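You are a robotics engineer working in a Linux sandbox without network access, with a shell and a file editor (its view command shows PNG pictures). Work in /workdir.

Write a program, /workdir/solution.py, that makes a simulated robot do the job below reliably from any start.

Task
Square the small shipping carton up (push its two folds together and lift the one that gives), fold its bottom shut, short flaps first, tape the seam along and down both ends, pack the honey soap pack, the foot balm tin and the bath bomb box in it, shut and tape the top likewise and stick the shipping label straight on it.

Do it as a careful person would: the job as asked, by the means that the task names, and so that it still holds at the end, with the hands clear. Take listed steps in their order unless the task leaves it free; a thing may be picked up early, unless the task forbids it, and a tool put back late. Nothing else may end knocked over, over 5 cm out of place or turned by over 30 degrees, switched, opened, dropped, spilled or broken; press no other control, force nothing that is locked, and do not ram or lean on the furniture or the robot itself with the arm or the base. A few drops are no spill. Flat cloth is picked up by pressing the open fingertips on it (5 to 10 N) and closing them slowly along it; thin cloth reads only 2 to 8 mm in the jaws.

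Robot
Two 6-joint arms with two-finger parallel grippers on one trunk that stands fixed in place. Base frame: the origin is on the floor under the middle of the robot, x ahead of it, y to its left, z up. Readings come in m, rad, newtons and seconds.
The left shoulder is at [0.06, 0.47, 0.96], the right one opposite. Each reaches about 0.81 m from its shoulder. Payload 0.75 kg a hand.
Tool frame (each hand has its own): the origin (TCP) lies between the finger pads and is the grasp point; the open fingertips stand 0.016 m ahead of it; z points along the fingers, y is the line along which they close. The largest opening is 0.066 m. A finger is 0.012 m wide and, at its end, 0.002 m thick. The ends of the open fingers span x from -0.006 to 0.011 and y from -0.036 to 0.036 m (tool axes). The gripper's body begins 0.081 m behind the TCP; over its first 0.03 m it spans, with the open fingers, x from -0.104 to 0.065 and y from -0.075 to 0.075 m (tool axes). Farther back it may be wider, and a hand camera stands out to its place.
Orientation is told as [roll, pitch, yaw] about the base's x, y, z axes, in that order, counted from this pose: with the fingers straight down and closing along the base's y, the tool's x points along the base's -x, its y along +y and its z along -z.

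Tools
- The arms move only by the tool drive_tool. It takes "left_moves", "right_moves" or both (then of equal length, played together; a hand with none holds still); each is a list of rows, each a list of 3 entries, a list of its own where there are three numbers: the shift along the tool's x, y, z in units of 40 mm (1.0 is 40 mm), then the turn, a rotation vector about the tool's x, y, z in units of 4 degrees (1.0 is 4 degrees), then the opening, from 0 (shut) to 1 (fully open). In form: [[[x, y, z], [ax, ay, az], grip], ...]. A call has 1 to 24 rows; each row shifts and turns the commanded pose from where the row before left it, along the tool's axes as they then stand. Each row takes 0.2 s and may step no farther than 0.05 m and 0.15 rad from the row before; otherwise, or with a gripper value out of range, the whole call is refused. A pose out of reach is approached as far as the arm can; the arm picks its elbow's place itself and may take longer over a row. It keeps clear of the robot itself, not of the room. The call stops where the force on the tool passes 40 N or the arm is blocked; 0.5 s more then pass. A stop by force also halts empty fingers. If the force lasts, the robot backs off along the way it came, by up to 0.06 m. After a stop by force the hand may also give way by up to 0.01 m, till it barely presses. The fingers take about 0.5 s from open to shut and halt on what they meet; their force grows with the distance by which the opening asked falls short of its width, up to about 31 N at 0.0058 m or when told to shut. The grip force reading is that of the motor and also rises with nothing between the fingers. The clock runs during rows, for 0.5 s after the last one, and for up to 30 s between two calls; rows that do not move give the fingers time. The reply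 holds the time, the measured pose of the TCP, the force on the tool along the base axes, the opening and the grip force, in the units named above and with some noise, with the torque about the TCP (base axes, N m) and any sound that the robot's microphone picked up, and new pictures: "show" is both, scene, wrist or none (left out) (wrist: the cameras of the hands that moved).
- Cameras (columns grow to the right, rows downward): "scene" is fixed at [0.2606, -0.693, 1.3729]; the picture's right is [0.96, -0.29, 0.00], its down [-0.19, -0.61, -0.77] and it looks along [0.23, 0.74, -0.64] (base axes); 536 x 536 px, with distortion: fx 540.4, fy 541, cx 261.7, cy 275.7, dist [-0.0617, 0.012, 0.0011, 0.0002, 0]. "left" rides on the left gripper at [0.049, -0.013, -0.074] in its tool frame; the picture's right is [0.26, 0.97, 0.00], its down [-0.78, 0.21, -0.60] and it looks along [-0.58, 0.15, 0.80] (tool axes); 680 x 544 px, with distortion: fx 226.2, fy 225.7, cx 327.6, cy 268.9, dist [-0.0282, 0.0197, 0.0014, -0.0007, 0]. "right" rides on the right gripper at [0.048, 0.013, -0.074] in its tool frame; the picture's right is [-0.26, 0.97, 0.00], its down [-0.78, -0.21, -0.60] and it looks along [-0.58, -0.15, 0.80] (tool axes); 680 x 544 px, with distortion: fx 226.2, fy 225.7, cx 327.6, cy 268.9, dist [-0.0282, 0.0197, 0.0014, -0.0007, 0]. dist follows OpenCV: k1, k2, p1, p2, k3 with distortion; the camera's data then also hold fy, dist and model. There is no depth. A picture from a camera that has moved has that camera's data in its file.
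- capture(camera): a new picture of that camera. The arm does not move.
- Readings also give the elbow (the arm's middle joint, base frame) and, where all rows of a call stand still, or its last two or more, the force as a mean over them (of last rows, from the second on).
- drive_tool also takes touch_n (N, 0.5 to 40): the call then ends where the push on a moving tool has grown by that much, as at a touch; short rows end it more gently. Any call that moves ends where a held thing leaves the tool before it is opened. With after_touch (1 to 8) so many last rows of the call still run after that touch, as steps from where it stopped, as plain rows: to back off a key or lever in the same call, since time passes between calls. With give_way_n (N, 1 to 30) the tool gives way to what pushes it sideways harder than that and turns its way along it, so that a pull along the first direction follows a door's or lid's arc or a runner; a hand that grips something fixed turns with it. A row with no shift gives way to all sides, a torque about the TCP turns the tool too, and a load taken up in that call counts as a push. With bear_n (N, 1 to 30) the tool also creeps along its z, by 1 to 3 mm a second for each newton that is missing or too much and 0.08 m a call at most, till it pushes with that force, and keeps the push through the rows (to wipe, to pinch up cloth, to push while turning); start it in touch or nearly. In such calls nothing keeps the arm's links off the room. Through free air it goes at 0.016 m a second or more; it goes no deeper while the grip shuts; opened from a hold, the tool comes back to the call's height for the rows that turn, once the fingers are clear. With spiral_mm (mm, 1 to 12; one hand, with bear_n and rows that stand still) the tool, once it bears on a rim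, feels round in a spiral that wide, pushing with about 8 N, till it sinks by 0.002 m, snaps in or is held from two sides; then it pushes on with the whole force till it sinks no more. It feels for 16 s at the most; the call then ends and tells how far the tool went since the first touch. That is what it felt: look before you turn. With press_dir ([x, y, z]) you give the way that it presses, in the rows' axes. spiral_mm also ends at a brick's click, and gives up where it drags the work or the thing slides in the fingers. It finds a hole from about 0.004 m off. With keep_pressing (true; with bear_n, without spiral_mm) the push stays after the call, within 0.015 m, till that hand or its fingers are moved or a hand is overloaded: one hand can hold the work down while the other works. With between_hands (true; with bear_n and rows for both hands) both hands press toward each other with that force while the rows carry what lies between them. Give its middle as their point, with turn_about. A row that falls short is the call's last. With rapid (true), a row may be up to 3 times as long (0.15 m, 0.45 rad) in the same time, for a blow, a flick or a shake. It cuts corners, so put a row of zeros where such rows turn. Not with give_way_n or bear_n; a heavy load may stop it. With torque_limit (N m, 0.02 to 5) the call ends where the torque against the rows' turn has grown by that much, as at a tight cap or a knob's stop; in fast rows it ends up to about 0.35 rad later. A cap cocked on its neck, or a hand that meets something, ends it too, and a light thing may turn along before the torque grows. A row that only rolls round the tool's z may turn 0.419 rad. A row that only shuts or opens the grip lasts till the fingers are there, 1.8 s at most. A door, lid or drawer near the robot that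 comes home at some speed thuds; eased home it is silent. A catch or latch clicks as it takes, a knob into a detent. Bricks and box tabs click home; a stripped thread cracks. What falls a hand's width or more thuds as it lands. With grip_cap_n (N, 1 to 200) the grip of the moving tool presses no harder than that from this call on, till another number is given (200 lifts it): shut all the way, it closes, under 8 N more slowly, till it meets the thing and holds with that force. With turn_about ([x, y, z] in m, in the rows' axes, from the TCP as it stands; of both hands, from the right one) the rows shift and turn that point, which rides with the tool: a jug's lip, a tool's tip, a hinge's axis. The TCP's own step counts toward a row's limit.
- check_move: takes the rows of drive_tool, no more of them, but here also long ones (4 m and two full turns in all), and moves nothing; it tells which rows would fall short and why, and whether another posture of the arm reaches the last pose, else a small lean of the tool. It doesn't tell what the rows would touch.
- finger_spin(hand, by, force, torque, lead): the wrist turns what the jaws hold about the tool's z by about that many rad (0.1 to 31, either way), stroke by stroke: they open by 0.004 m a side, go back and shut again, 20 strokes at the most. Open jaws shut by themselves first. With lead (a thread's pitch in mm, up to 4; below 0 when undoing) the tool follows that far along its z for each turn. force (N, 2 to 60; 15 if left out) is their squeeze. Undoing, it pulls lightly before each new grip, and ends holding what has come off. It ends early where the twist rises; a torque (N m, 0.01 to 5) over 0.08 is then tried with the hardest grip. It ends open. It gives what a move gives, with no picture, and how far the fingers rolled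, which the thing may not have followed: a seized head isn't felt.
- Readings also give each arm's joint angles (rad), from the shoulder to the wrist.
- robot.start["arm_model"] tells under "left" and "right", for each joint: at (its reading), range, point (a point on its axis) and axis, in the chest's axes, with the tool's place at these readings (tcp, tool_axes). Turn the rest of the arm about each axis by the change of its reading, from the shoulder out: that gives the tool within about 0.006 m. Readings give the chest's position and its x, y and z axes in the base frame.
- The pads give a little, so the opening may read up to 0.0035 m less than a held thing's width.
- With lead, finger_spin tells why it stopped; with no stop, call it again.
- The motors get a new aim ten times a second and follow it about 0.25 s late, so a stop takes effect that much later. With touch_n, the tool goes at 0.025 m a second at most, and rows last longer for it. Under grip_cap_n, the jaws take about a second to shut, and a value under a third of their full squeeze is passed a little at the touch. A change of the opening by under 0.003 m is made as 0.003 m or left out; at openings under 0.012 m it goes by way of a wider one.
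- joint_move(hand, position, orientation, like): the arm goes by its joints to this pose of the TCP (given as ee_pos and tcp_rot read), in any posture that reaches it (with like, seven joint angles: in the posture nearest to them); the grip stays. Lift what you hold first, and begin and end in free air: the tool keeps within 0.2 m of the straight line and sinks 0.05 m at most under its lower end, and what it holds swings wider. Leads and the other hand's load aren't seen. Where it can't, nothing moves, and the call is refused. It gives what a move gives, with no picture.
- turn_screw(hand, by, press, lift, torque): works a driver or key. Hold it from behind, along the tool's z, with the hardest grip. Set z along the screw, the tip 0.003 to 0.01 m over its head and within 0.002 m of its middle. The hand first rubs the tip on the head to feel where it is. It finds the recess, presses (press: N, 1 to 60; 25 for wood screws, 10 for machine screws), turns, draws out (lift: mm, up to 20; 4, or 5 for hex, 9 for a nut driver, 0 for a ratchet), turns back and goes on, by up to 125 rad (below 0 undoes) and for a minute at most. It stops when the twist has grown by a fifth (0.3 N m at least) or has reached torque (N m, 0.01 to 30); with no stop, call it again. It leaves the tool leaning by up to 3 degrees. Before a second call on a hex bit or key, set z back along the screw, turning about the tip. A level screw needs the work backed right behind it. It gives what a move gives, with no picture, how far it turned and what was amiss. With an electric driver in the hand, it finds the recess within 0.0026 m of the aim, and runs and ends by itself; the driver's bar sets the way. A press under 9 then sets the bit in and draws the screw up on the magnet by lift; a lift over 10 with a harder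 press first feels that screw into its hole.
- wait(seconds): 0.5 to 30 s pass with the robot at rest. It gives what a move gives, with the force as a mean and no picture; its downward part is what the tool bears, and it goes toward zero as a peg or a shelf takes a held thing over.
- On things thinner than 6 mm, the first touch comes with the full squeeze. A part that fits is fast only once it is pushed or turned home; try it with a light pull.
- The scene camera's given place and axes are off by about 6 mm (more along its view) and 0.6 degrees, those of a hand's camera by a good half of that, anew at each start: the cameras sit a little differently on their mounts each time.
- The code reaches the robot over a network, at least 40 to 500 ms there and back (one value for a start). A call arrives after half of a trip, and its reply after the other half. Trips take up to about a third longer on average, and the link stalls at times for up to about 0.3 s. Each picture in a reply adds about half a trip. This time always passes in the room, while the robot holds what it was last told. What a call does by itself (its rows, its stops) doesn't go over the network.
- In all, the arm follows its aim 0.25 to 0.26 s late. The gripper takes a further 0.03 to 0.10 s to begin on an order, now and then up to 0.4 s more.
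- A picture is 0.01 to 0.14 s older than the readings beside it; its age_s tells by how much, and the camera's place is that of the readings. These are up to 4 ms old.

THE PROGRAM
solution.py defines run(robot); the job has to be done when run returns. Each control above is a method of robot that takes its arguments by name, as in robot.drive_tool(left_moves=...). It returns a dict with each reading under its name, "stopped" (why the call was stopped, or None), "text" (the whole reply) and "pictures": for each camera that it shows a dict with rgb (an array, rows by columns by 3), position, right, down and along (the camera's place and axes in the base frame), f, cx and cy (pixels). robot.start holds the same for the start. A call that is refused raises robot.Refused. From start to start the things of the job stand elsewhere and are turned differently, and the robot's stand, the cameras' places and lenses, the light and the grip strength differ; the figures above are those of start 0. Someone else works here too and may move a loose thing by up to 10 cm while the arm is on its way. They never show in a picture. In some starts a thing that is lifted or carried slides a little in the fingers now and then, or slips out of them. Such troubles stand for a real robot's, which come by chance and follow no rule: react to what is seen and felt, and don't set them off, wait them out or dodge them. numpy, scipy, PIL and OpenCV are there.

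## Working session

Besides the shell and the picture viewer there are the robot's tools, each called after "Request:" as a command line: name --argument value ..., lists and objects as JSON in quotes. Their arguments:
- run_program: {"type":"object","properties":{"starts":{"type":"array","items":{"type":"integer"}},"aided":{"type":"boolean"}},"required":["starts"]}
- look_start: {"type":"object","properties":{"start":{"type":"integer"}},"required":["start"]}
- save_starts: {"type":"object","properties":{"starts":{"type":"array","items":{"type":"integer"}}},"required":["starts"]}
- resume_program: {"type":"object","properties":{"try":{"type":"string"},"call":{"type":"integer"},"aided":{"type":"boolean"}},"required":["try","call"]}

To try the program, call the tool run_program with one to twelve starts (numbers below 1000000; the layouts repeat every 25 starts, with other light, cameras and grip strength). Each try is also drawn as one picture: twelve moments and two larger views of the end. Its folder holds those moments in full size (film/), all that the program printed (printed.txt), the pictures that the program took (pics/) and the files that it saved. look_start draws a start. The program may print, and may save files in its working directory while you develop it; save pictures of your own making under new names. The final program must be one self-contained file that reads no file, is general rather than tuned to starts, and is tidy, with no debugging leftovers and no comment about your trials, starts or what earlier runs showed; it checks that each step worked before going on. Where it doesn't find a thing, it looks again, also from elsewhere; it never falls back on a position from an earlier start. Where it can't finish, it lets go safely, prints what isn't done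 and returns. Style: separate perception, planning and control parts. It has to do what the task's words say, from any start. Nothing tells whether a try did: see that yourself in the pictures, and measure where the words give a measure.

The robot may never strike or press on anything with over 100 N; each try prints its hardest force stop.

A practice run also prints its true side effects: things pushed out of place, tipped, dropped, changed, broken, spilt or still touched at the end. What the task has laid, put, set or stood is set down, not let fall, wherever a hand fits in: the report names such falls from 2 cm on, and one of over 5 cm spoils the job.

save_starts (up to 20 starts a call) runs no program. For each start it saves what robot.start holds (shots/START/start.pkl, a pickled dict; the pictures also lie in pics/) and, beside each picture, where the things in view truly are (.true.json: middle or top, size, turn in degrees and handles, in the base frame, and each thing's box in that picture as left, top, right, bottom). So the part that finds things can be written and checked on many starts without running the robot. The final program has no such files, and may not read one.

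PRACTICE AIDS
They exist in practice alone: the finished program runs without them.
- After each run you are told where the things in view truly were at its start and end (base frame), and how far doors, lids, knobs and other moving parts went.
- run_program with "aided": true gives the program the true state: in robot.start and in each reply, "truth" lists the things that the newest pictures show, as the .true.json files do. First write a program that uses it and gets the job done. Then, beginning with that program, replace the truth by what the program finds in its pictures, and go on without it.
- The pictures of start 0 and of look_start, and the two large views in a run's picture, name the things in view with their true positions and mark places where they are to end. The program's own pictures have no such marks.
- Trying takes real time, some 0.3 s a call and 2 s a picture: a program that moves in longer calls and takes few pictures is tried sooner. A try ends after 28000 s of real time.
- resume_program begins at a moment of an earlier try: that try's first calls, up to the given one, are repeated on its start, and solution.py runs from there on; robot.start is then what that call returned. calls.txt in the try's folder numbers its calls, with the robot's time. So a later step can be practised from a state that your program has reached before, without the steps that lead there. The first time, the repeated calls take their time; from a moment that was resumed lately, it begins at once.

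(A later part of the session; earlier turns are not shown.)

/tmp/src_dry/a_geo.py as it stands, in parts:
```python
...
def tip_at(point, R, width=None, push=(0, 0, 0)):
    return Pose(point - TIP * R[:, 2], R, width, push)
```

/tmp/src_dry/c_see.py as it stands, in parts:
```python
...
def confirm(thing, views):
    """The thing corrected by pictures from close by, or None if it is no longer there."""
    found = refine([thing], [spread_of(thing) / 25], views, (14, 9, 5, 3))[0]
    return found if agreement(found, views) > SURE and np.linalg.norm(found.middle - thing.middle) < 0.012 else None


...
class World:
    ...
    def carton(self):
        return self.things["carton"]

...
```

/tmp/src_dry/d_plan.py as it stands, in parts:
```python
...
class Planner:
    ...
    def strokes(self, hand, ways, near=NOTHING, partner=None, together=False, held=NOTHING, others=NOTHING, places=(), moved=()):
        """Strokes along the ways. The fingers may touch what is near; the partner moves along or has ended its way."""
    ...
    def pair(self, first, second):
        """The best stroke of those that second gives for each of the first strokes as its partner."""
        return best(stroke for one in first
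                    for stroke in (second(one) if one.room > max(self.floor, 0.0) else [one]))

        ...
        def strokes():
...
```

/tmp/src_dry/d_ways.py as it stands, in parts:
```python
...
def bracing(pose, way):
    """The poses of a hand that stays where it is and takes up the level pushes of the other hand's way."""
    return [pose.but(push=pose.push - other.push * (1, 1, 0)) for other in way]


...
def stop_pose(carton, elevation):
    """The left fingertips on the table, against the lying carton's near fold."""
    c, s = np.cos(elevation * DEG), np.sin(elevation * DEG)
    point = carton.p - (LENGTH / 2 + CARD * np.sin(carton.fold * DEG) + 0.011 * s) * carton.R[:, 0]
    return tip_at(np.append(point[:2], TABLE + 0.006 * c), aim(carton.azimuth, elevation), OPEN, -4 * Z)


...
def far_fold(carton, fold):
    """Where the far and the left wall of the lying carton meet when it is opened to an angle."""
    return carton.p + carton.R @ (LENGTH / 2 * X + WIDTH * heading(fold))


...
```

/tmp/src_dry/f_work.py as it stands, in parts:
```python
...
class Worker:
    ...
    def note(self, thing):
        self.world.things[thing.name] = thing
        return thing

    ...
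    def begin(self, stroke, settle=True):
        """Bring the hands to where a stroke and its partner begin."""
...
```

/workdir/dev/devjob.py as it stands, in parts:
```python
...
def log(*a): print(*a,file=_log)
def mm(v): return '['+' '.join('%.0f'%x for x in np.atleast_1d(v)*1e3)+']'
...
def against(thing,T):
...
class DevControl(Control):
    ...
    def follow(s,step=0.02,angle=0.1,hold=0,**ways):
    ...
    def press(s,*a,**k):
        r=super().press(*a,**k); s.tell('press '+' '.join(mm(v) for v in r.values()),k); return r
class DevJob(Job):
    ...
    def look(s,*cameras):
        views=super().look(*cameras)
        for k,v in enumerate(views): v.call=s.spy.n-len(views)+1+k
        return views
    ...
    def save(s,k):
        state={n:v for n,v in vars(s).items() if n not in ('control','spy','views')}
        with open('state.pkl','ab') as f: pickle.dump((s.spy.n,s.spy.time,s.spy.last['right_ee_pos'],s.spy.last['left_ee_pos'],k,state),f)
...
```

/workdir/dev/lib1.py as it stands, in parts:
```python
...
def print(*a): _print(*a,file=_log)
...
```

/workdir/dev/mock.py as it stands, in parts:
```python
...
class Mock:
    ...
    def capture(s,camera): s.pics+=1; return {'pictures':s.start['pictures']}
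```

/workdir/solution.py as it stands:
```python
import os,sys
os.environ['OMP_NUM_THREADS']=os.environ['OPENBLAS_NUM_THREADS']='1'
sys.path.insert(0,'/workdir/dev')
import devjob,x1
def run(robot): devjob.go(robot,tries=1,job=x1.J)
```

Request:
resume_program --try "072_start5" --call 280 --aided true

```text
start 5: the program ran to its end; ended at 537 s after 30 calls; force stops 0; side effects: none; picture: runs/073_start5/film.png
truly, at the start (base frame, m): small shipping carton middle [0.416, -0.253, 0.742], turned -110.0 degrees; honey soap pack middle [0.484, -0.078, 0.754], turned -1.0 degrees; small shipping carton inside top [0.374, -0.238, 0.818], turned -110.0 degrees; foot balm tin middle [0.418, 0.122, 0.756], turned -98.0 degrees; bath bomb box middle [0.357, -0.032, 0.761], turned 17.0 degrees; shipping label middle [0.572, 0.047, 0.815], turned -107.0 degrees; small shipping carton back top flap middle [0.449, -0.424, 0.751], turned to 0.0 degrees (shut 90.0, open 0.0); small shipping carton back wall middle [0.365, -0.394, 0.751], turned to 178.0 degrees (shut 90.0, open 0.0); small shipping carton front top flap middle [0.5, -0.283, 0.742], turned to 0.0 degrees (shut 90.0, open 0.0); small shipping carton left top flap middle [0.508, -0.249, 0.748], turned to 0.0 degrees (shut 90.0, open 0.0); small shipping carton left wall middle [0.428, -0.22, 0.748], turned to 2.0 degrees (shut 90.0, open 0.0); small shipping carton back bottom flap middle [0.281, -0.364, 0.751], turned to 0.0 degrees (shut 90.0, open 0.0); small shipping carton left bottom flap middle [0.348, -0.191, 0.748], turned to 0.0 degrees (shut 90.0, open 0.0); label feeder middle [0.597, 0.04, 0.777], turned -107.0 degrees; small shipping carton front bottom flap middle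 [0.332, -0.223, 0.742], turned to 0.0 degrees (shut 90.0, open 0.0); leaflet middle [0.758, -0.426, 0.873], turned -97.0 degrees
truly, at the end (base frame, m): small shipping carton middle [0.327, -0.205, 0.742], turned -101.0 degrees; honey soap pack middle [0.389, 0.325, 0.754], turned 157.0 degrees; small shipping carton inside top [0.284, -0.196, 0.818], turned -101.0 degrees; foot balm tin middle [0.492, 0.349, 0.756], turned -86.0 degrees; bath bomb box middle [0.593, 0.347, 0.761], turned -13.0 degrees; shipping label middle [0.572, 0.047, 0.815], turned -107.0 degrees; small shipping carton left wall middle [0.334, -0.171, 0.748], turned to 2.0 degrees (shut 90.0, open 0.0); small shipping carton right wall middle [0.29, -0.387, 0.744], turned to 2.0 degrees (shut 90.0, open 0.0); small shipping carton back wall middle [0.297, -0.352, 0.751], turned to 178.0 degrees (shut 90.0, open 0.0); small shipping carton left bottom flap middle [0.251, -0.154, 0.748], turned to -0.0 degrees (shut 90.0, open 0.0); small shipping carton right top flap middle [0.374, -0.404, 0.744], turned to -0.0 degrees (shut 90.0, open 0.0); small shipping carton left top flap middle [0.417, -0.188, 0.748], turned to 0.3 degrees (shut 90.0, open 0.0); small shipping carton back top flap middle [0.384, -0.37, 0.751], turned to 0.0 degrees (shut 90.0, open 0.0); small shipping carton back bottom flap middle [0.21, -0.335, 0.75], turned to 0.6 degrees (shut 90.0, open 0.0); small shipping carton front bottom flap middle [0.24, -0.188, 0.742], turned to 0.4 degrees (shut 90.0, open 0.0); small shipping carton front top flap middle [0.414, -0.223, 0.742], turned to 0.1 degrees (shut 90.0, open 0.0)
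truly, parts that move: small shipping carton back top flap turns from 90 (shut) to 0 (open) degrees: 0 at the start, 0 to 0 on the way, 0 at the end; small shipping carton back wall turns from 90 (shut) to 0 (open) degrees: 178 at the start, 176.5 to 178 on the way, 178 at the end; small shipping carton front top flap turns from 90 (shut) to 0 (open) degrees: 0 at the start, 0 to 0.1 on the way, 0.1 at the end; small shipping carton left top flap turns from 90 (shut) to 0 (open) degrees: 0 at the start, 0 to 0.4 on the way, 0.3 at the end; small shipping carton left wall turns from 90 (shut) to 0 (open) degrees: 2 at the start, 2 to 3.5 on the way, 2 at the end; small shipping carton back bottom flap turns from 90 (shut) to 0 (open) degrees: 0 at the start, 0 to 0.6 on the way, 0.6 at the end; small shipping carton left bottom flap turns from 90 (shut) to 0 (open) degrees: 0 at the start, 0 to 0 on the way, -0 at the end; small shipping carton front bottom flap turns from 90 (shut) to 0 (open) degrees: 0 at the start, 0 to 0.4 on the way, 0.4 at the end
crash at square the carton up
```

```bash
cd /workdir; grep -v "^  File\|^    [a-z]*[ .(]" runs/073_start5/log.txt | cut -c1-220 | head -40; python3 - <<'E'
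from PIL import Image
import glob
f=sorted(glob.glob('/workdir/runs/073_start5/pics/*.png'))[-9:]
print([x.split('/')[-1] for x in f])
W=Image.new('RGB',(1200,400))
for k,x in enumerate([f[1],f[3],f[5]]): W.paste(Image.open(x).resize((400,400)),(400*k,0))
W.save('/tmp/a.png')
E
```

```text
restored /workdir/runs/072_start5/state.pkl 280 2
== 2 square the carton up #280 t508 cpu1
  confirm #288 t514 carton [331 -254 745] az-103.4 [0 0 -1 -0 3] err[4 -0 -1]~3 true fold 2.0 [0 0 -0 0] [0 0 -0 0] yaw -103.0 tilt 0 agree 0.95 0s
  ready for square_up #292 right room 12 
    open_out:10 #293 R[282 -460 759] lag[0 0 -1] a0.3 w65.9 F[-1 1 1] L[380 -51 757] lag[-1 -3 -0] a0.7 w65.6 F[-5 6 4]
outside R tip [276 1 0] L tip [-128 -2 -0] push [0 0 0] [4 -0 -1]~3 true fold 2.0
down R tip [276 -1 0] L tip [-128 -3 -1] push [0 0 -8] [4 -0 -1]~3 true fold 2.0
    open_out:15 #298 R[286 -447 756] lag[-0 -1 0] a0.4 w65.9 F[1 -0 1] L[381 -56 757] lag[-4 -4 0] a0.9 w65.6 F[-3 7 6]
pose 0 aim [263 -1 0] R tip [262 -2 -0] L tip [-125 -2 -3] push [0 2 -3] [4 -0 -1]~3 true fold 2.0
    open_out:15 #300 R[287 -446 756] lag[-1 -2 0] a0.3 w65.9 F[-1 -8 2] L[370 -65 756] lag[8 6 1] a0.5 w65.9 F[2 7 4]
pose 1 aim [263 -1 0] R tip [261 -1 -1] L tip [-113 -3 6] push [3 11 -2] [5 1 -1]~2 true fold 2.0
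    open_out:15 #302 R[286 -447 765] lag[-1 -1 -0] a0.3 w65.9 F[-0 -7 -2] L[368 -66 756] lag[10 7 1] a0.6 w65.9 F[2 6 6]
pose 2 aim [263 7 0] R tip [262 7 -1] L tip [-111 -3 8] push [3 11 -0] [7 1 -6]~4 true fold 2.0
    open_out:15 #304 R[287 -446 776] lag[-1 1 1] a0.4 w65.9 F[-2 -10 -2] L[368 -66 756] lag[10 7 1] a0.6 w65.9 F[3 8 6]
pose 3 aim [261 20 0] R tip [262 18 -1] L tip [-111 -3 8] push [3 11 -0] [7 1 -11]~7 true fold 3.5
    open_out:15 #306 R[286 -431 802] lag[2 -8 0] a1.5 w65.9 F[0 -1 -2] L[340 -83 757] lag[38 23 0] a3.2 w65.9 F[-0 0 0]
pose 4 aim [254 45 0] R tip [247 45 4] L tip [-89 -2 32] push [3 11 -0] [15 7 -3]~18 true fold 2.0
    open_out:15 #308 R[290 -421 825] lag[0 -7 1] a1.2 w65.9 F[0 -0 -2] L[342 -82 758] lag[36 23 -0] a3.1 w65.9 F[-2 4 1]
pose 5 aim [243 69 0] R tip [237 67 2] L tip [-90 -2 30] push [2 10 -0] [15 7 -3]~18 true fold 2.0
Traceback (most recent call last):
RuntimeError: done

['335_scene.png', '338_scene.png', '340_scene.png', '342_scene.png', '344_scene.png', '346_scene.png', '348_scene.png', '350_scene.png', '351_right.png']
```

```bash
cd /workdir && cat > dev/x1.py <<'E'
from devjob import *
import d_ways,d_plan
class J(DevJob):
    def square_up(s):
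        for el,lel,lift in ((50,70,5),(58,70,5),(66,70,5),(58,70,2),(58,62,5),(50,78,5)):
            def way_of(carton):
                seam,R=carton.R[:,0],aim(carton.azimuth+180,el)
                def pose(fold,force): return tip_at(far_fold(carton,fold)+0.0035*seam-0.005*Z,R,OPEN,-force*seam)
                o=pose(2,0).but(0.012*seam); return [o.but(0.035*Z),o,pose(2,2).but(push=-2*seam-3*Z),pose(2,8).but(push=-8*seam-2*Z),pose(lift,8)]
            def stop_of(carton):
                o=stop_pose(carton,lel).but(-0.005*carton.R[:,0],push=(0,0,0)); return [o.but(0.035*Z),o]
            s.note(confirm(s.carton,s.look('scene','right')) or s.carton); c=s.carton; seam=c.R[:,0]
            k=s.plan.pair(s.plan.strokes('left',[stop_of(c)]),lambda stop:s.plan.strokes('right',[way_of(c)],partner=stop))
            log('##',el,lel,lift,'room',k.room)
            if k.room<=-0.005 or k.way is None: continue
            s.begin(k); s.follow(k,1,step=0.01); found=s.control.press(left=-8*Z,right=-8*Z)
            way=[p.but(found['right']) for p in k.way[2:]]; stop=stop_pose(c,lel).but(found['left'])
            s.control.follow(step=0.008,right=way,left=bracing(stop,way))
            for F in (11,14,17,20,23):
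                w=[way[-1].but(push=-F*seam)]; s.control.follow(step=0.004,hold=1,right=w,left=bracing(stop,w))
                s.spy.capture(camera='scene'); T=s.spy.truth; r,l=(s.arm[h].now.tip for h in ('right','left'))
                t=against(c,T).split(' err')[-1].split(' [')[0]; log('  F',F,'R tip',mm((r-c.p)@c.R),'L tip',mm((l-c.p)@c.R),'read %.0f %.0f'%(s.arm['right'].force@seam,s.arm['left'].force@seam),t)
                if float(t.split()[-1].replace('?','0'))>7 or (r-l)@seam<0.362: break
            s.control.follow(step=0.006,right=[way[0],k.way[1]],left=[stop.but(push=(0,0,0)),k.partner.way[1]]); s.follow(k,0)
        raise RuntimeError('done')
E
```

```text
(no output)
```

Request:
resume_program --try "072_start5" --call 280 --aided true

```text
start 5: the program ran to its end; ended at 522 s after 12 calls; force stops 1, the hardest at 40 N; side effects: none; picture: runs/074_start5/film.png
truly, at the start (base frame, m): small shipping carton middle [0.416, -0.253, 0.742], turned -110.0 degrees; honey soap pack middle [0.484, -0.078, 0.754], turned -1.0 degrees; small shipping carton inside top [0.374, -0.238, 0.818], turned -110.0 degrees; foot balm tin middle [0.418, 0.122, 0.756], turned -98.0 degrees; bath bomb box middle [0.357, -0.032, 0.761], turned 17.0 degrees; shipping label middle [0.572, 0.047, 0.815], turned -107.0 degrees; small shipping carton back top flap middle [0.449, -0.424, 0.751], turned to 0.0 degrees (shut 90.0, open 0.0); small shipping carton back wall middle [0.365, -0.394, 0.751], turned to 178.0 degrees (shut 90.0, open 0.0); small shipping carton front top flap middle [0.5, -0.283, 0.742], turned to 0.0 degrees (shut 90.0, open 0.0); small shipping carton left top flap middle [0.508, -0.249, 0.748], turned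 to 0.0 degrees (shut 90.0, open 0.0); small shipping carton left wall middle [0.428, -0.22, 0.748], turned to 2.0 degrees (shut 90.0, open 0.0); small shipping carton back bottom flap middle [0.281, -0.364, 0.751], turned to 0.0 degrees (shut 90.0, open 0.0); small shipping carton left bottom flap middle [0.348, -0.191, 0.748], turned to 0.0 degrees (shut 90.0, open 0.0); label feeder middle [0.597, 0.04, 0.777], turned -107.0 degrees; small shipping carton front bottom flap middle [0.332, -0.223, 0.742], turned to 0.0 degrees (shut 90.0, open 0.0); leaflet middle [0.758, -0.426, 0.873], turned -97.0 degrees
truly, at the end (base frame, m): small shipping carton middle [0.344, -0.181, 0.742], turned -103.0 degrees; honey soap pack middle [0.389, 0.325, 0.754], turned 157.0 degrees; small shipping carton inside top [0.301, -0.171, 0.818], turned -103.0 degrees; foot balm tin middle [0.492, 0.349, 0.756], turned -86.0 degrees; bath bomb box middle [0.593, 0.347, 0.761], turned -13.0 degrees; shipping label middle [0.572, 0.047, 0.815], turned -107.0 degrees; small shipping carton left wall middle [0.352, -0.147, 0.748], turned to 2.0 degrees (shut 90.0, open 0.0); small shipping carton right wall middle [0.302, -0.362, 0.744], turned to 2.0 degrees (shut 90.0, open 0.0); small shipping carton right top flap middle [0.384, -0.381, 0.744], turned to -0.0 degrees (shut 90.0, open 0.0); small shipping carton left top flap middle [0.435, -0.167, 0.748], turned to 0.3 degrees (shut 90.0, open 0.0); small shipping carton left bottom flap middle [0.27, -0.128, 0.748], turned to 0.0 degrees (shut 90.0, open 0.0); small shipping carton back wall middle [0.31, -0.327, 0.751], turned to 178.0 degrees (shut 90.0, open 0.0); small shipping carton right bottom flap middle [0.219, -0.342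, 0.744], turned to -0.0 degrees (shut 90.0, open 0.0); small shipping carton back top flap middle [0.396, -0.348, 0.751], turned to 0.0 degrees (shut 90.0, open 0.0); small shipping carton front top flap middle [0.431, -0.202, 0.742], turned to 0.1 degrees (shut 90.0, open 0.0); small shipping carton front bottom flap middle [0.258, -0.161, 0.742], turned to 0.1 degrees (shut 90.0, open 0.0)
truly, parts that move: small shipping carton back top flap turns from 90 (shut) to 0 (open) degrees: 0 at the start, 0 to 0 on the way, 0 at the end; small shipping carton back wall turns from 90 (shut) to 0 (open) degrees: 178 at the start, 178 to 178 on the way, 178 at the end; small shipping carton front top flap turns from 90 (shut) to 0 (open) degrees: 0 at the start, 0 to 0.1 on the way, 0.1 at the end; small shipping carton left top flap turns from 90 (shut) to 0 (open) degrees: 0 at the start, 0 to 0.3 on the way, 0.3 at the end; small shipping carton left wall turns from 90 (shut) to 0 (open) degrees: 2 at the start, 2 to 2 on the way, 2 at the end; small shipping carton back bottom flap turns from 90 (shut) to 0 (open) degrees: 0 at the start, 0 to 0 on the way, 0 at the end; small shipping carton left bottom flap turns from 90 (shut) to 0 (open) degrees: 0 at the start, 0 to 0 on the way, 0 at the end; small shipping carton front bottom flap turns from 90 (shut) to 0 (open) degrees: 0 at the start, 0 to 0.1 on the way, 0.1 at the end
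gave up at square the carton up
```

```bash
cd /workdir; grep "##\|  F \|!!\|STOP\|Error" runs/074_start5/log.txt | cut -c1-200; cut -c1-150 /tmp/dry.txt
```

```text
## 50 70 5 room 0.012
      STOP stopped in row 5 (right hand): the force on the tool passed its limit at 40 N (the reading #292 left[378 -54 757] F[0 -1 0] right[272 -446 756] F[1 2 1]
!! FAILED a move was stopped: stopped in row 5 (right hand): the force on the tool passed its limit at 40 N (the readings are from after the stop); the commanded pose is now the measured one take:121 
0 OK cpu 17 sim 1274 S(46,-2,-58) P(43,5,-63) | ba(49,42) ho(44,35) fo(59,42) | drag(47,-14,-102) | lug(46,-2,-58) | | lug(48,-8,-41) | | | clamp(48,-
1 OK cpu 18 sim 1320 S(41,-2,-65) P(40,3,-46) | ho(49,42) ba(59,42) fo(49,32) | drag(41,-29,-90) drag(37,-23,-90) | lug(41,-2,-65) | | lug(43,-3,-36) 
2 OK cpu 15 sim 1296 S(42,-2,-45) P(38,2,-60) | ho(49,42) ba(59,42) fo(49,32) | drag(42,-22,-100) drag(39,-23,-100) | lug(42,-2,-45) | | lug(43,-3,-34
3 OK cpu 20 sim 1342 S(41,-2,-65) P(41,4,-45) | ho(49,42) fo(59,42) ba(49,32) | drag(50,-23,-80) drag(48,-16,-80) | lug(41,-2,-65) | | lug(43,-3,-36) 
4 OK cpu 31 sim 1391 S(43,-6,-84) P(40,8,-90) | ho(49,37) ba(59,37) fo(39,5) fo(39,37) | drag(44,-25,-87) | lug(44,-20,-87) | lug(43,-6,-84) | lug(49,
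5 OK cpu 15 sim 1302 S(39,-2,-50) P(37,1,-45) | fo(49,32) ba(59,32) ho(37,5) ho(39,30) | drag(36,-30,-90) drag(36,-26,-90) | lug(39,-2,-50) | | lug(39
6 OK cpu 19 sim 1313 S(42,-2,-45) P(38,2,-60) | ho(49,22) ba(37,25) fo(37,-3) fo(59,25) | drag(36,-33,-93) drag(37,-25,-93) | lug(42,-2,-45) | | lug(4
7 OK cpu 20 sim 1385 S(42,-2,-45) P(38,2,-60) | fo(49,35) ba(59,35) ho(39,32) | drag(39,-31,-88) drag(39,-31,-90) drag(37,-19,-90) | lug(42,-2,-45) | 
8 OK cpu 19 sim 1287 S(44,-3,-48) P(42,5,-60) | ho(49,27) ba(62,27) fo(37,27) | drag(41,-28,-88) drag(42,-25,-88) | lug(41,-10,-28) | lug(42,-4,-55) |
9 OK cpu 44 sim 1365 S(46,-2,-58) P(43,5,-63) | ho(49,40) ba(59,40) fo(39,40) | drag(46,-24,-101) drag(44,-24,-90) drag(39,-14,-90) |17s lug(46,-2,-58
10 OK cpu 27 sim 1354 S(36,-5,-45) P(34,-2,-46) | ba(49,32) ho(59,32) fo(37,5) fo(39,32) | drag(30,-28,-103) drag(32,-28,-103) | lug(36,-5,-45) | | lu
11 OK cpu 13 sim 1260 S(39,-2,-50) P(37,1,-45) | ho(49,42) ba(59,42) fo(49,32) | drag(37,-22,-88) | lug(39,-2,-50) | | lug(39,-4,-33) | | | clamp(39,-
12 OK cpu 17 sim 1272 S(44,-3,-48) P(42,5,-60) | ba(49,42) ho(57,37) fo(47,32) | drag(40,-23,-90) | lug(44,-3,-48) | | lug(44,-3,-36) | | | clamp(44,-
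13 OK cpu 14 sim 1291 S(42,-2,-45) P(38,2,-60) | ho(49,42) ba(59,42) fo(39,42) | drag(41,-23,-97) | lug(42,-2,-45) | | lug(42,-3,-34) | | | clamp(42,-
14 OK cpu 16 sim 1312 S(39,-2,-50) P(37,1,-45) | ho(49,35) ba(59,35) fo(37,5) fo(39,35) | drag(35,-27,-102) | lug(39,-2,-50) | | lug(40,-4,-33) | | | 
15 OK cpu 13 sim 1240 S(44,-3,-48) P(42,5,-60) | ho(49,27) ba(62,27) fo(37,27) | drag(40,-23,-95) | lug(44,-3,-48) | | lug(44,-3,-36) | | | clamp(44,-
16 OK cpu 18 sim 1348 S(41,-2,-65) P(41,4,-45) | ho(49,37) fo(59,37) ba(37,5) ba(39,37) | drag(36,-19,-75) drag(33,-21,-94) drag(36,-19,-94) | lug(41,
17 OK cpu 18 sim 1299 S(40,-2,-50) P(37,2,-45) | ho(49,40) ba(59,40) fo(37,10) fo(39,40) | drag(36,-15,-100) drag(35,-19,-100) | lug(40,-2,-50) | | lu
18 OK cpu 32 sim 1428 S(40,-5,-65) P(37,2,-75) | ho(49,30) ba(62,30) fo(37,30) | drag(47,-32,-53) drag(41,-30,-83) drag(37,-30,-97) drag(37,-15,-97) |
19 OK cpu 21 sim 1333 S(38,-2,-50) P(36,1,-46) | ho(49,40) fo(59,40) ba(39,40) | drag(37,-18,-103) drag(32,-12,-103) | lug(38,-2,-50) | | lug(38,-4,-3
20 OK cpu 18 sim 1298 S(47,-2,-66) P(45,7,-60) | ho(49,40) ba(59,40) fo(39,40) | drag(48,-22,-87) | lug(47,-7,-27) | lug(47,-2,-66) | lug(49,-8,-41) |
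21 OK cpu 18 sim 1332 S(46,-1,-86) P(49,11,-30) | ho(49,42) ba(59,42) fo(49,32) | drag(48,-16,-82) | lug(47,-6,-112) | lug(46,-1,-86) | lug(51,-7,-44)
22 OK cpu 33 sim 1356 S(36,-5,-55) P(32,-1,-60) | ho(49,30) fo(62,30) ba(37,30) | drag(36,-31,-87) drag(35,-24,-87) | lug(30,-19,-87) | lug(29,-13,-85
23 OK cpu 53 sim 1407 S(34,1,-35) P(33,2,-50) | fo(49,42) ho(57,37) ba(44,50) | drag(32,-35,-102) drag(33,2,-102) | lug(34,1,-35) | | lug(34,1,-25) | 
24 OK cpu 16 sim 1305 S(47,-2,-66) P(45,7,-60) | fo(49,42) ho(57,37) ba(44,35) | drag(49,-18,-85) | lug(48,-3,-25) | lug(48,-1,-66) | lug(49,-8,-41) |
```

```bash
cd /workdir && wc -l src/* && cat solution.py && cat dev/x1.py
```

```text
      0 src/__pycache__
    171 src/a_geo.py
    254 src/b_things.py
    462 src/c_see.py
    434 src/d_plan.py
    331 src/d_ways.py
    224 src/e_ctl.py
    276 src/f_work.py
    374 src/g_job.py
      5 src/head.txt
   2531 totalwc: src/__pycache__: Is a directory
```

```bash
cd /workdir && cat src/e_ctl.py
```

```text
from d_plan import *

# ======================================================================
# Control: soft arms with friction, driven by compensated joint aims
# ======================================================================

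STIFFNESS = np.array([80.0, 240.0, 250.0, 72.0, 180.0, 31.0])
FRICTION = np.array([0.22, 0.15, 0.3, 0.15, 0.1, 0.3]) * DEG
FRICTION_PER_LOAD = np.array([0.0, 0.075, 0.03, 0.0, 0.0, 0.0]) * DEG
SAG_PER_LOAD = np.array([0.0, 0.14, 0.16, 0.0, 0.0, 0.0]) * DEG
LINK_WEIGHTS = (9.8, 9.0, 4.9)
SETTLED = np.array([0.15, 0.15, 0.25, 0.4, 0.4, 0.6]) * DEG
GIVE = 0.002
ROWS_PER_CALL = 24

# What a hand bears: the weight (N), and where it acts in tool axes.
GUN_HALF_LIFTED = 2.0, np.array([0.05, 0.0, 0.0])
GUN_LIFTED = 4.5, np.array([0.065, 0.0, 0.05])
GOODS_WEIGHT = 0.8


def joint_torques(points, lines, force, at):
    return (lines * np.cross(at - points, force)).sum(1)


class Arm:
    """One arm: where it is meant to be, and the command that keeps it there."""

    def __init__(self, hand, reading):
        self.hand = hand
        self.linkage = self.drawing = Linkage(hand)
        self.load = None
        self.read(reading)
        self.rest_here(OPEN)

    def read(self, reading):
        self.q = np.delete(reading[self.hand + "_joint angles"], 2)
        self.width = reading[self.hand + "_grip_width"]
        self.force = np.array(reading[self.hand + "_ft_force"])

    def rest_here(self, width):
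        self.aim, self.pose = self.q.copy(), self.now.but(width=width)
        self.sense, self.trim = np.zeros(6), np.zeros(6)
        self.sent, self.known = self.drawing.forward(self.q), False

    def calibrate(self, linkage):
        self.linkage = linkage
        self.pose = linkage.forward(self.aim).but(width=self.pose.width)

    @property
    def now(self):
        return self.linkage.forward(self.q).but(width=self.width)

    @property
    def lag(self):
        return self.pose.p - self.now.p

    def blocks(self):
        return arm_blocks(self.linkage, self.q, self.width)

    def give(self, way):
        """How far the hand yields along a direction to each newton."""
        points, lines, p, _ = self.linkage.chain(self.aim)
        return (joint_torques(points, lines, way, p) ** 2 / STIFFNESS).sum()

    def command(self):
        """The pose to command so that the arm comes to rest at its aim and pushes as asked, and its joint angles."""
        points, lines, p, R = self.linkage.chain(self.aim)
        masses = (points[2], points[3], p - 0.11 * R[:, 2])
        own = sum(joint_torques(points, lines, -w * Z, at) * (np.arange(6) < n)
                  for w, at, n in zip(LINK_WEIGHTS, masses, (2, 3, 6)))
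        outer = joint_torques(points, lines, -self.pose.push, p)
        if self.load is not None:
            outer += joint_torques(points, lines, -self.load[0] * Z, p + R @ self.load[1])
        friction = FRICTION + FRICTION_PER_LOAD * np.abs(own + outer)
        q = self.aim - SAG_PER_LOAD * own - outer / STIFFNESS + self.sense * friction + self.trim
        return self.drawing.forward(q), q

    def advance(self, pose, q):
        step = q - self.aim
        self.sense = np.clip(self.sense + step / (0.15 * DEG), -1, 1)
        self.trim = self.trim * np.exp(-np.abs(step[:3]).sum() / 0.5)
        self.aim, self.pose = q, pose

    def row(self, pose):
        """Advance the aim to a nearby pose; the drive_tool row that does so."""
        q = self.linkage.nearest(pose, self.aim)
        if q is None or np.abs(q - self.aim).max() > 1.2:
            raise Failed(f"the {self.hand} hand cannot reach {pose.p.round(3)}")
        self.advance(pose, q)
        wanted, sent = self.command()[0], self.sent
        shift, twist = (wanted.p - sent.p) @ sent.R, turn_vector(sent.R.T @ wanted.R)
        f = min(1.0, 0.049 / (np.linalg.norm(shift) + 1e-9), 0.148 / (np.linalg.norm(twist) + 1e-9))
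        self.sent = Pose(sent.p + sent.R @ shift * f, sent.R @ turn(twist * f))
        return [(shift * f / 0.04).tolist(), (twist * f / DEG / 4).tolist(), float(np.clip(pose.width / OPEN, 0, 1))]

    def correct(self):
        """Shift the command by what the joints lack; whether any did."""
        lack = self.aim - self.q
        off = np.abs(lack) > SETTLED
        self.trim = self.trim + lack * off * np.where(lack * self.sense < 0, 0.6, 1.0)
        self.sense = np.where(off, np.sign(lack), self.sense)
        return off.any()


class Control:
    """Moves the two hands through poses."""

    def __init__(self, robot):
        self.robot = robot
        self.arm = {hand: Arm(hand, robot.start) for hand in HANDS}
        self.rips = 0

    def take(self, reading, hands):
        for arm in self.arm.values():
            arm.read(reading)
        self.rips += str(reading.get("heard")).count("rip")
        if reading["stopped"]:
            for hand in hands:
                self.arm[hand].rest_here(self.arm[hand].pose.width)
            raise Failed("a move was stopped: " + reading["stopped"])

    def follow(self, step=0.02, angle=0.1, hold=0, **ways):
        """Take the hands through equally many poses in straight pieces, and stay for so many rows."""
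        paths = {hand: [self.arm[hand].pose] for hand in ways}
        for poses in zip(*(way if isinstance(way, list) else [way] for way in ways.values())):
            pieces = [(path, path[-1], pose) for path, pose in zip(paths.values(), poses)]
            count = max(1, *(int(np.ceil(size - 1e-6)) for _, a, b in pieces for size in (
                (np.linalg.norm(b.p - a.p) + GIVE * np.linalg.norm(b.push - a.push)) / step,
                np.linalg.norm(turn_vector(a.R.T @ b.R)) / angle)))
            for path, a, b in pieces:
                path += [a.toward(b, (i + 1) / count) for i in range(count)]
        self.drive({hand: path[1:] + hold * path[-1:] for hand, path in paths.items()})

    def drive(self, paths):
        """Send a row for each pose. Where a call ends because card has passed from between open fingers, go on."""
        before = {hand: copy.copy(self.arm[hand]) for hand in paths}
        try:
            rows = {hand: [self.arm[hand].row(pose) for pose in path] for hand, path in paths.items()}
        except Failed:
            for hand, arm in before.items():
                vars(self.arm[hand]).update(vars(arm))
            raise
        for first in range(0, max(map(len, rows.values())), ROWS_PER_CALL):
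            reading = self.robot.drive_tool(**{hand + "_moves": moves[first:first + ROWS_PER_CALL] for hand, moves in rows.items()})
            try:
                self.take(reading, paths)
            except Failed:
                left = re.search(r"row (\d+) \((left|right) hand\): the held thing left", reading["stopped"])
                if not left or left[2] not in paths or paths[left[2]][first + int(left[1]) - 1].width == 0:
                    raise
                return self.drive({hand: path[first + int(left[1]):] or path[-1:] for hand, path in paths.items()})

    def steer(self, way, **ways):
        """Follow poses against a resistance along a direction, and push more or less so that the hands keep to them."""
        before = np.array([self.arm[hand].lag @ way for hand in ways])
        extra = np.zeros(len(ways))
        for poses in zip(*ways.values()):
            for _ in range(2):
                self.follow(step=0.008, hold=1, **{hand: pose.but(push=pose.push + more * way)
                                                   for hand, pose, more in zip(ways, poses, extra)})
                late = [self.arm[hand].lag @ way for hand in ways] - before
                extra = np.clip(extra + 0.8 * late / [self.arm[hand].give(way) for hand in ways], -5, 5)
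                if np.abs(late).max() < 0.004:
                    break
            if any(abs(self.arm[hand].lag[2]) > 0.018 for hand in ways):
                raise Failed("a hand has met something on its way")

    def grip(self, **widths):
        self.follow(hold=3, **{hand: self.arm[hand].pose.but(width=width) for hand, width in widths.items()})

    def settle(self, *hands):
        """In free air, work off what sag and friction have left."""
        for _ in range(2):
            late = {hand: self.arm[hand].pose for hand in hands if self.arm[hand].correct()}
            if late:
                self.follow(hold=1, **late)

    def press(self, way_on=0.015, **pushes):
        """Go on along each added push until the hand bears on something with it, by way_on at most; how far each went."""
        starts = {hand: self.arm[hand].pose for hand in pushes}
        gone = dict.fromkeys(pushes, 0.0)
        for _ in range(5):
            self.follow(step=0.008, hold=1, **{hand: starts[hand].but(gone[hand] * unit(push), push=starts[hand].push + push)
                                               for hand, push in pushes.items()})
            wanted = {hand: min(gone[hand] - self.arm[hand].lag @ unit(push), way_on) for hand, push in pushes.items()}
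            if all(abs(wanted[hand] - gone[hand]) < 0.001 for hand in pushes):
                break
            gone = wanted
        return {hand: self.arm[hand].pose.p - starts[hand].p for hand in pushes}

    def wait(self, seconds):
        self.take(self.robot.wait(seconds=seconds), ())

    def swing(self, hand, q):
        """Go by the joints, through free air; this also tells the robot's command afresh. If it refuses, go by rows."""
        arm = self.arm[hand]
        before = copy.copy(arm)
        arm.trim = np.zeros(6)
        arm.advance(arm.linkage.forward(q).but(width=arm.pose.width), q)
        arm.sent, command = arm.command()
        try:
            reading = self.robot.joint_move(
                hand=hand, position=arm.sent.p.tolist(), like=np.insert(command, 2, 0.0).tolist(),
                orientation=Rotation.from_matrix(arm.sent.R @ FINGERS_DOWN).as_euler("xyz").tolist())
        except self.robot.Refused:
            vars(arm).update(vars(before))
            self.glide(hand, q)
        else:
            arm.known = True
            self.take(reading, [hand])

    def glide(self, hand, q):
        arm = self.arm[hand]
        postures = np.linspace(arm.aim, q, 2 + int(np.abs(q - arm.aim).max() / 0.07))[1:]
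        self.follow(step=0.03, hold=2, **{hand: [arm.linkage.forward(one).but(width=arm.pose.width) for one in postures]})
        if np.abs(arm.q - q).max() > 0.3:
            arm.rest_here(arm.pose.width)
            raise Failed(f"the {hand} arm has taken another posture than planned")

    def picture(self, camera):
        """A new picture, and the joint readings of the arm that carries its camera."""
        picture = self.robot.capture(camera=camera)["pictures"][camera]
        return picture, self.arm[camera].q.copy() if camera in HANDS else None
```

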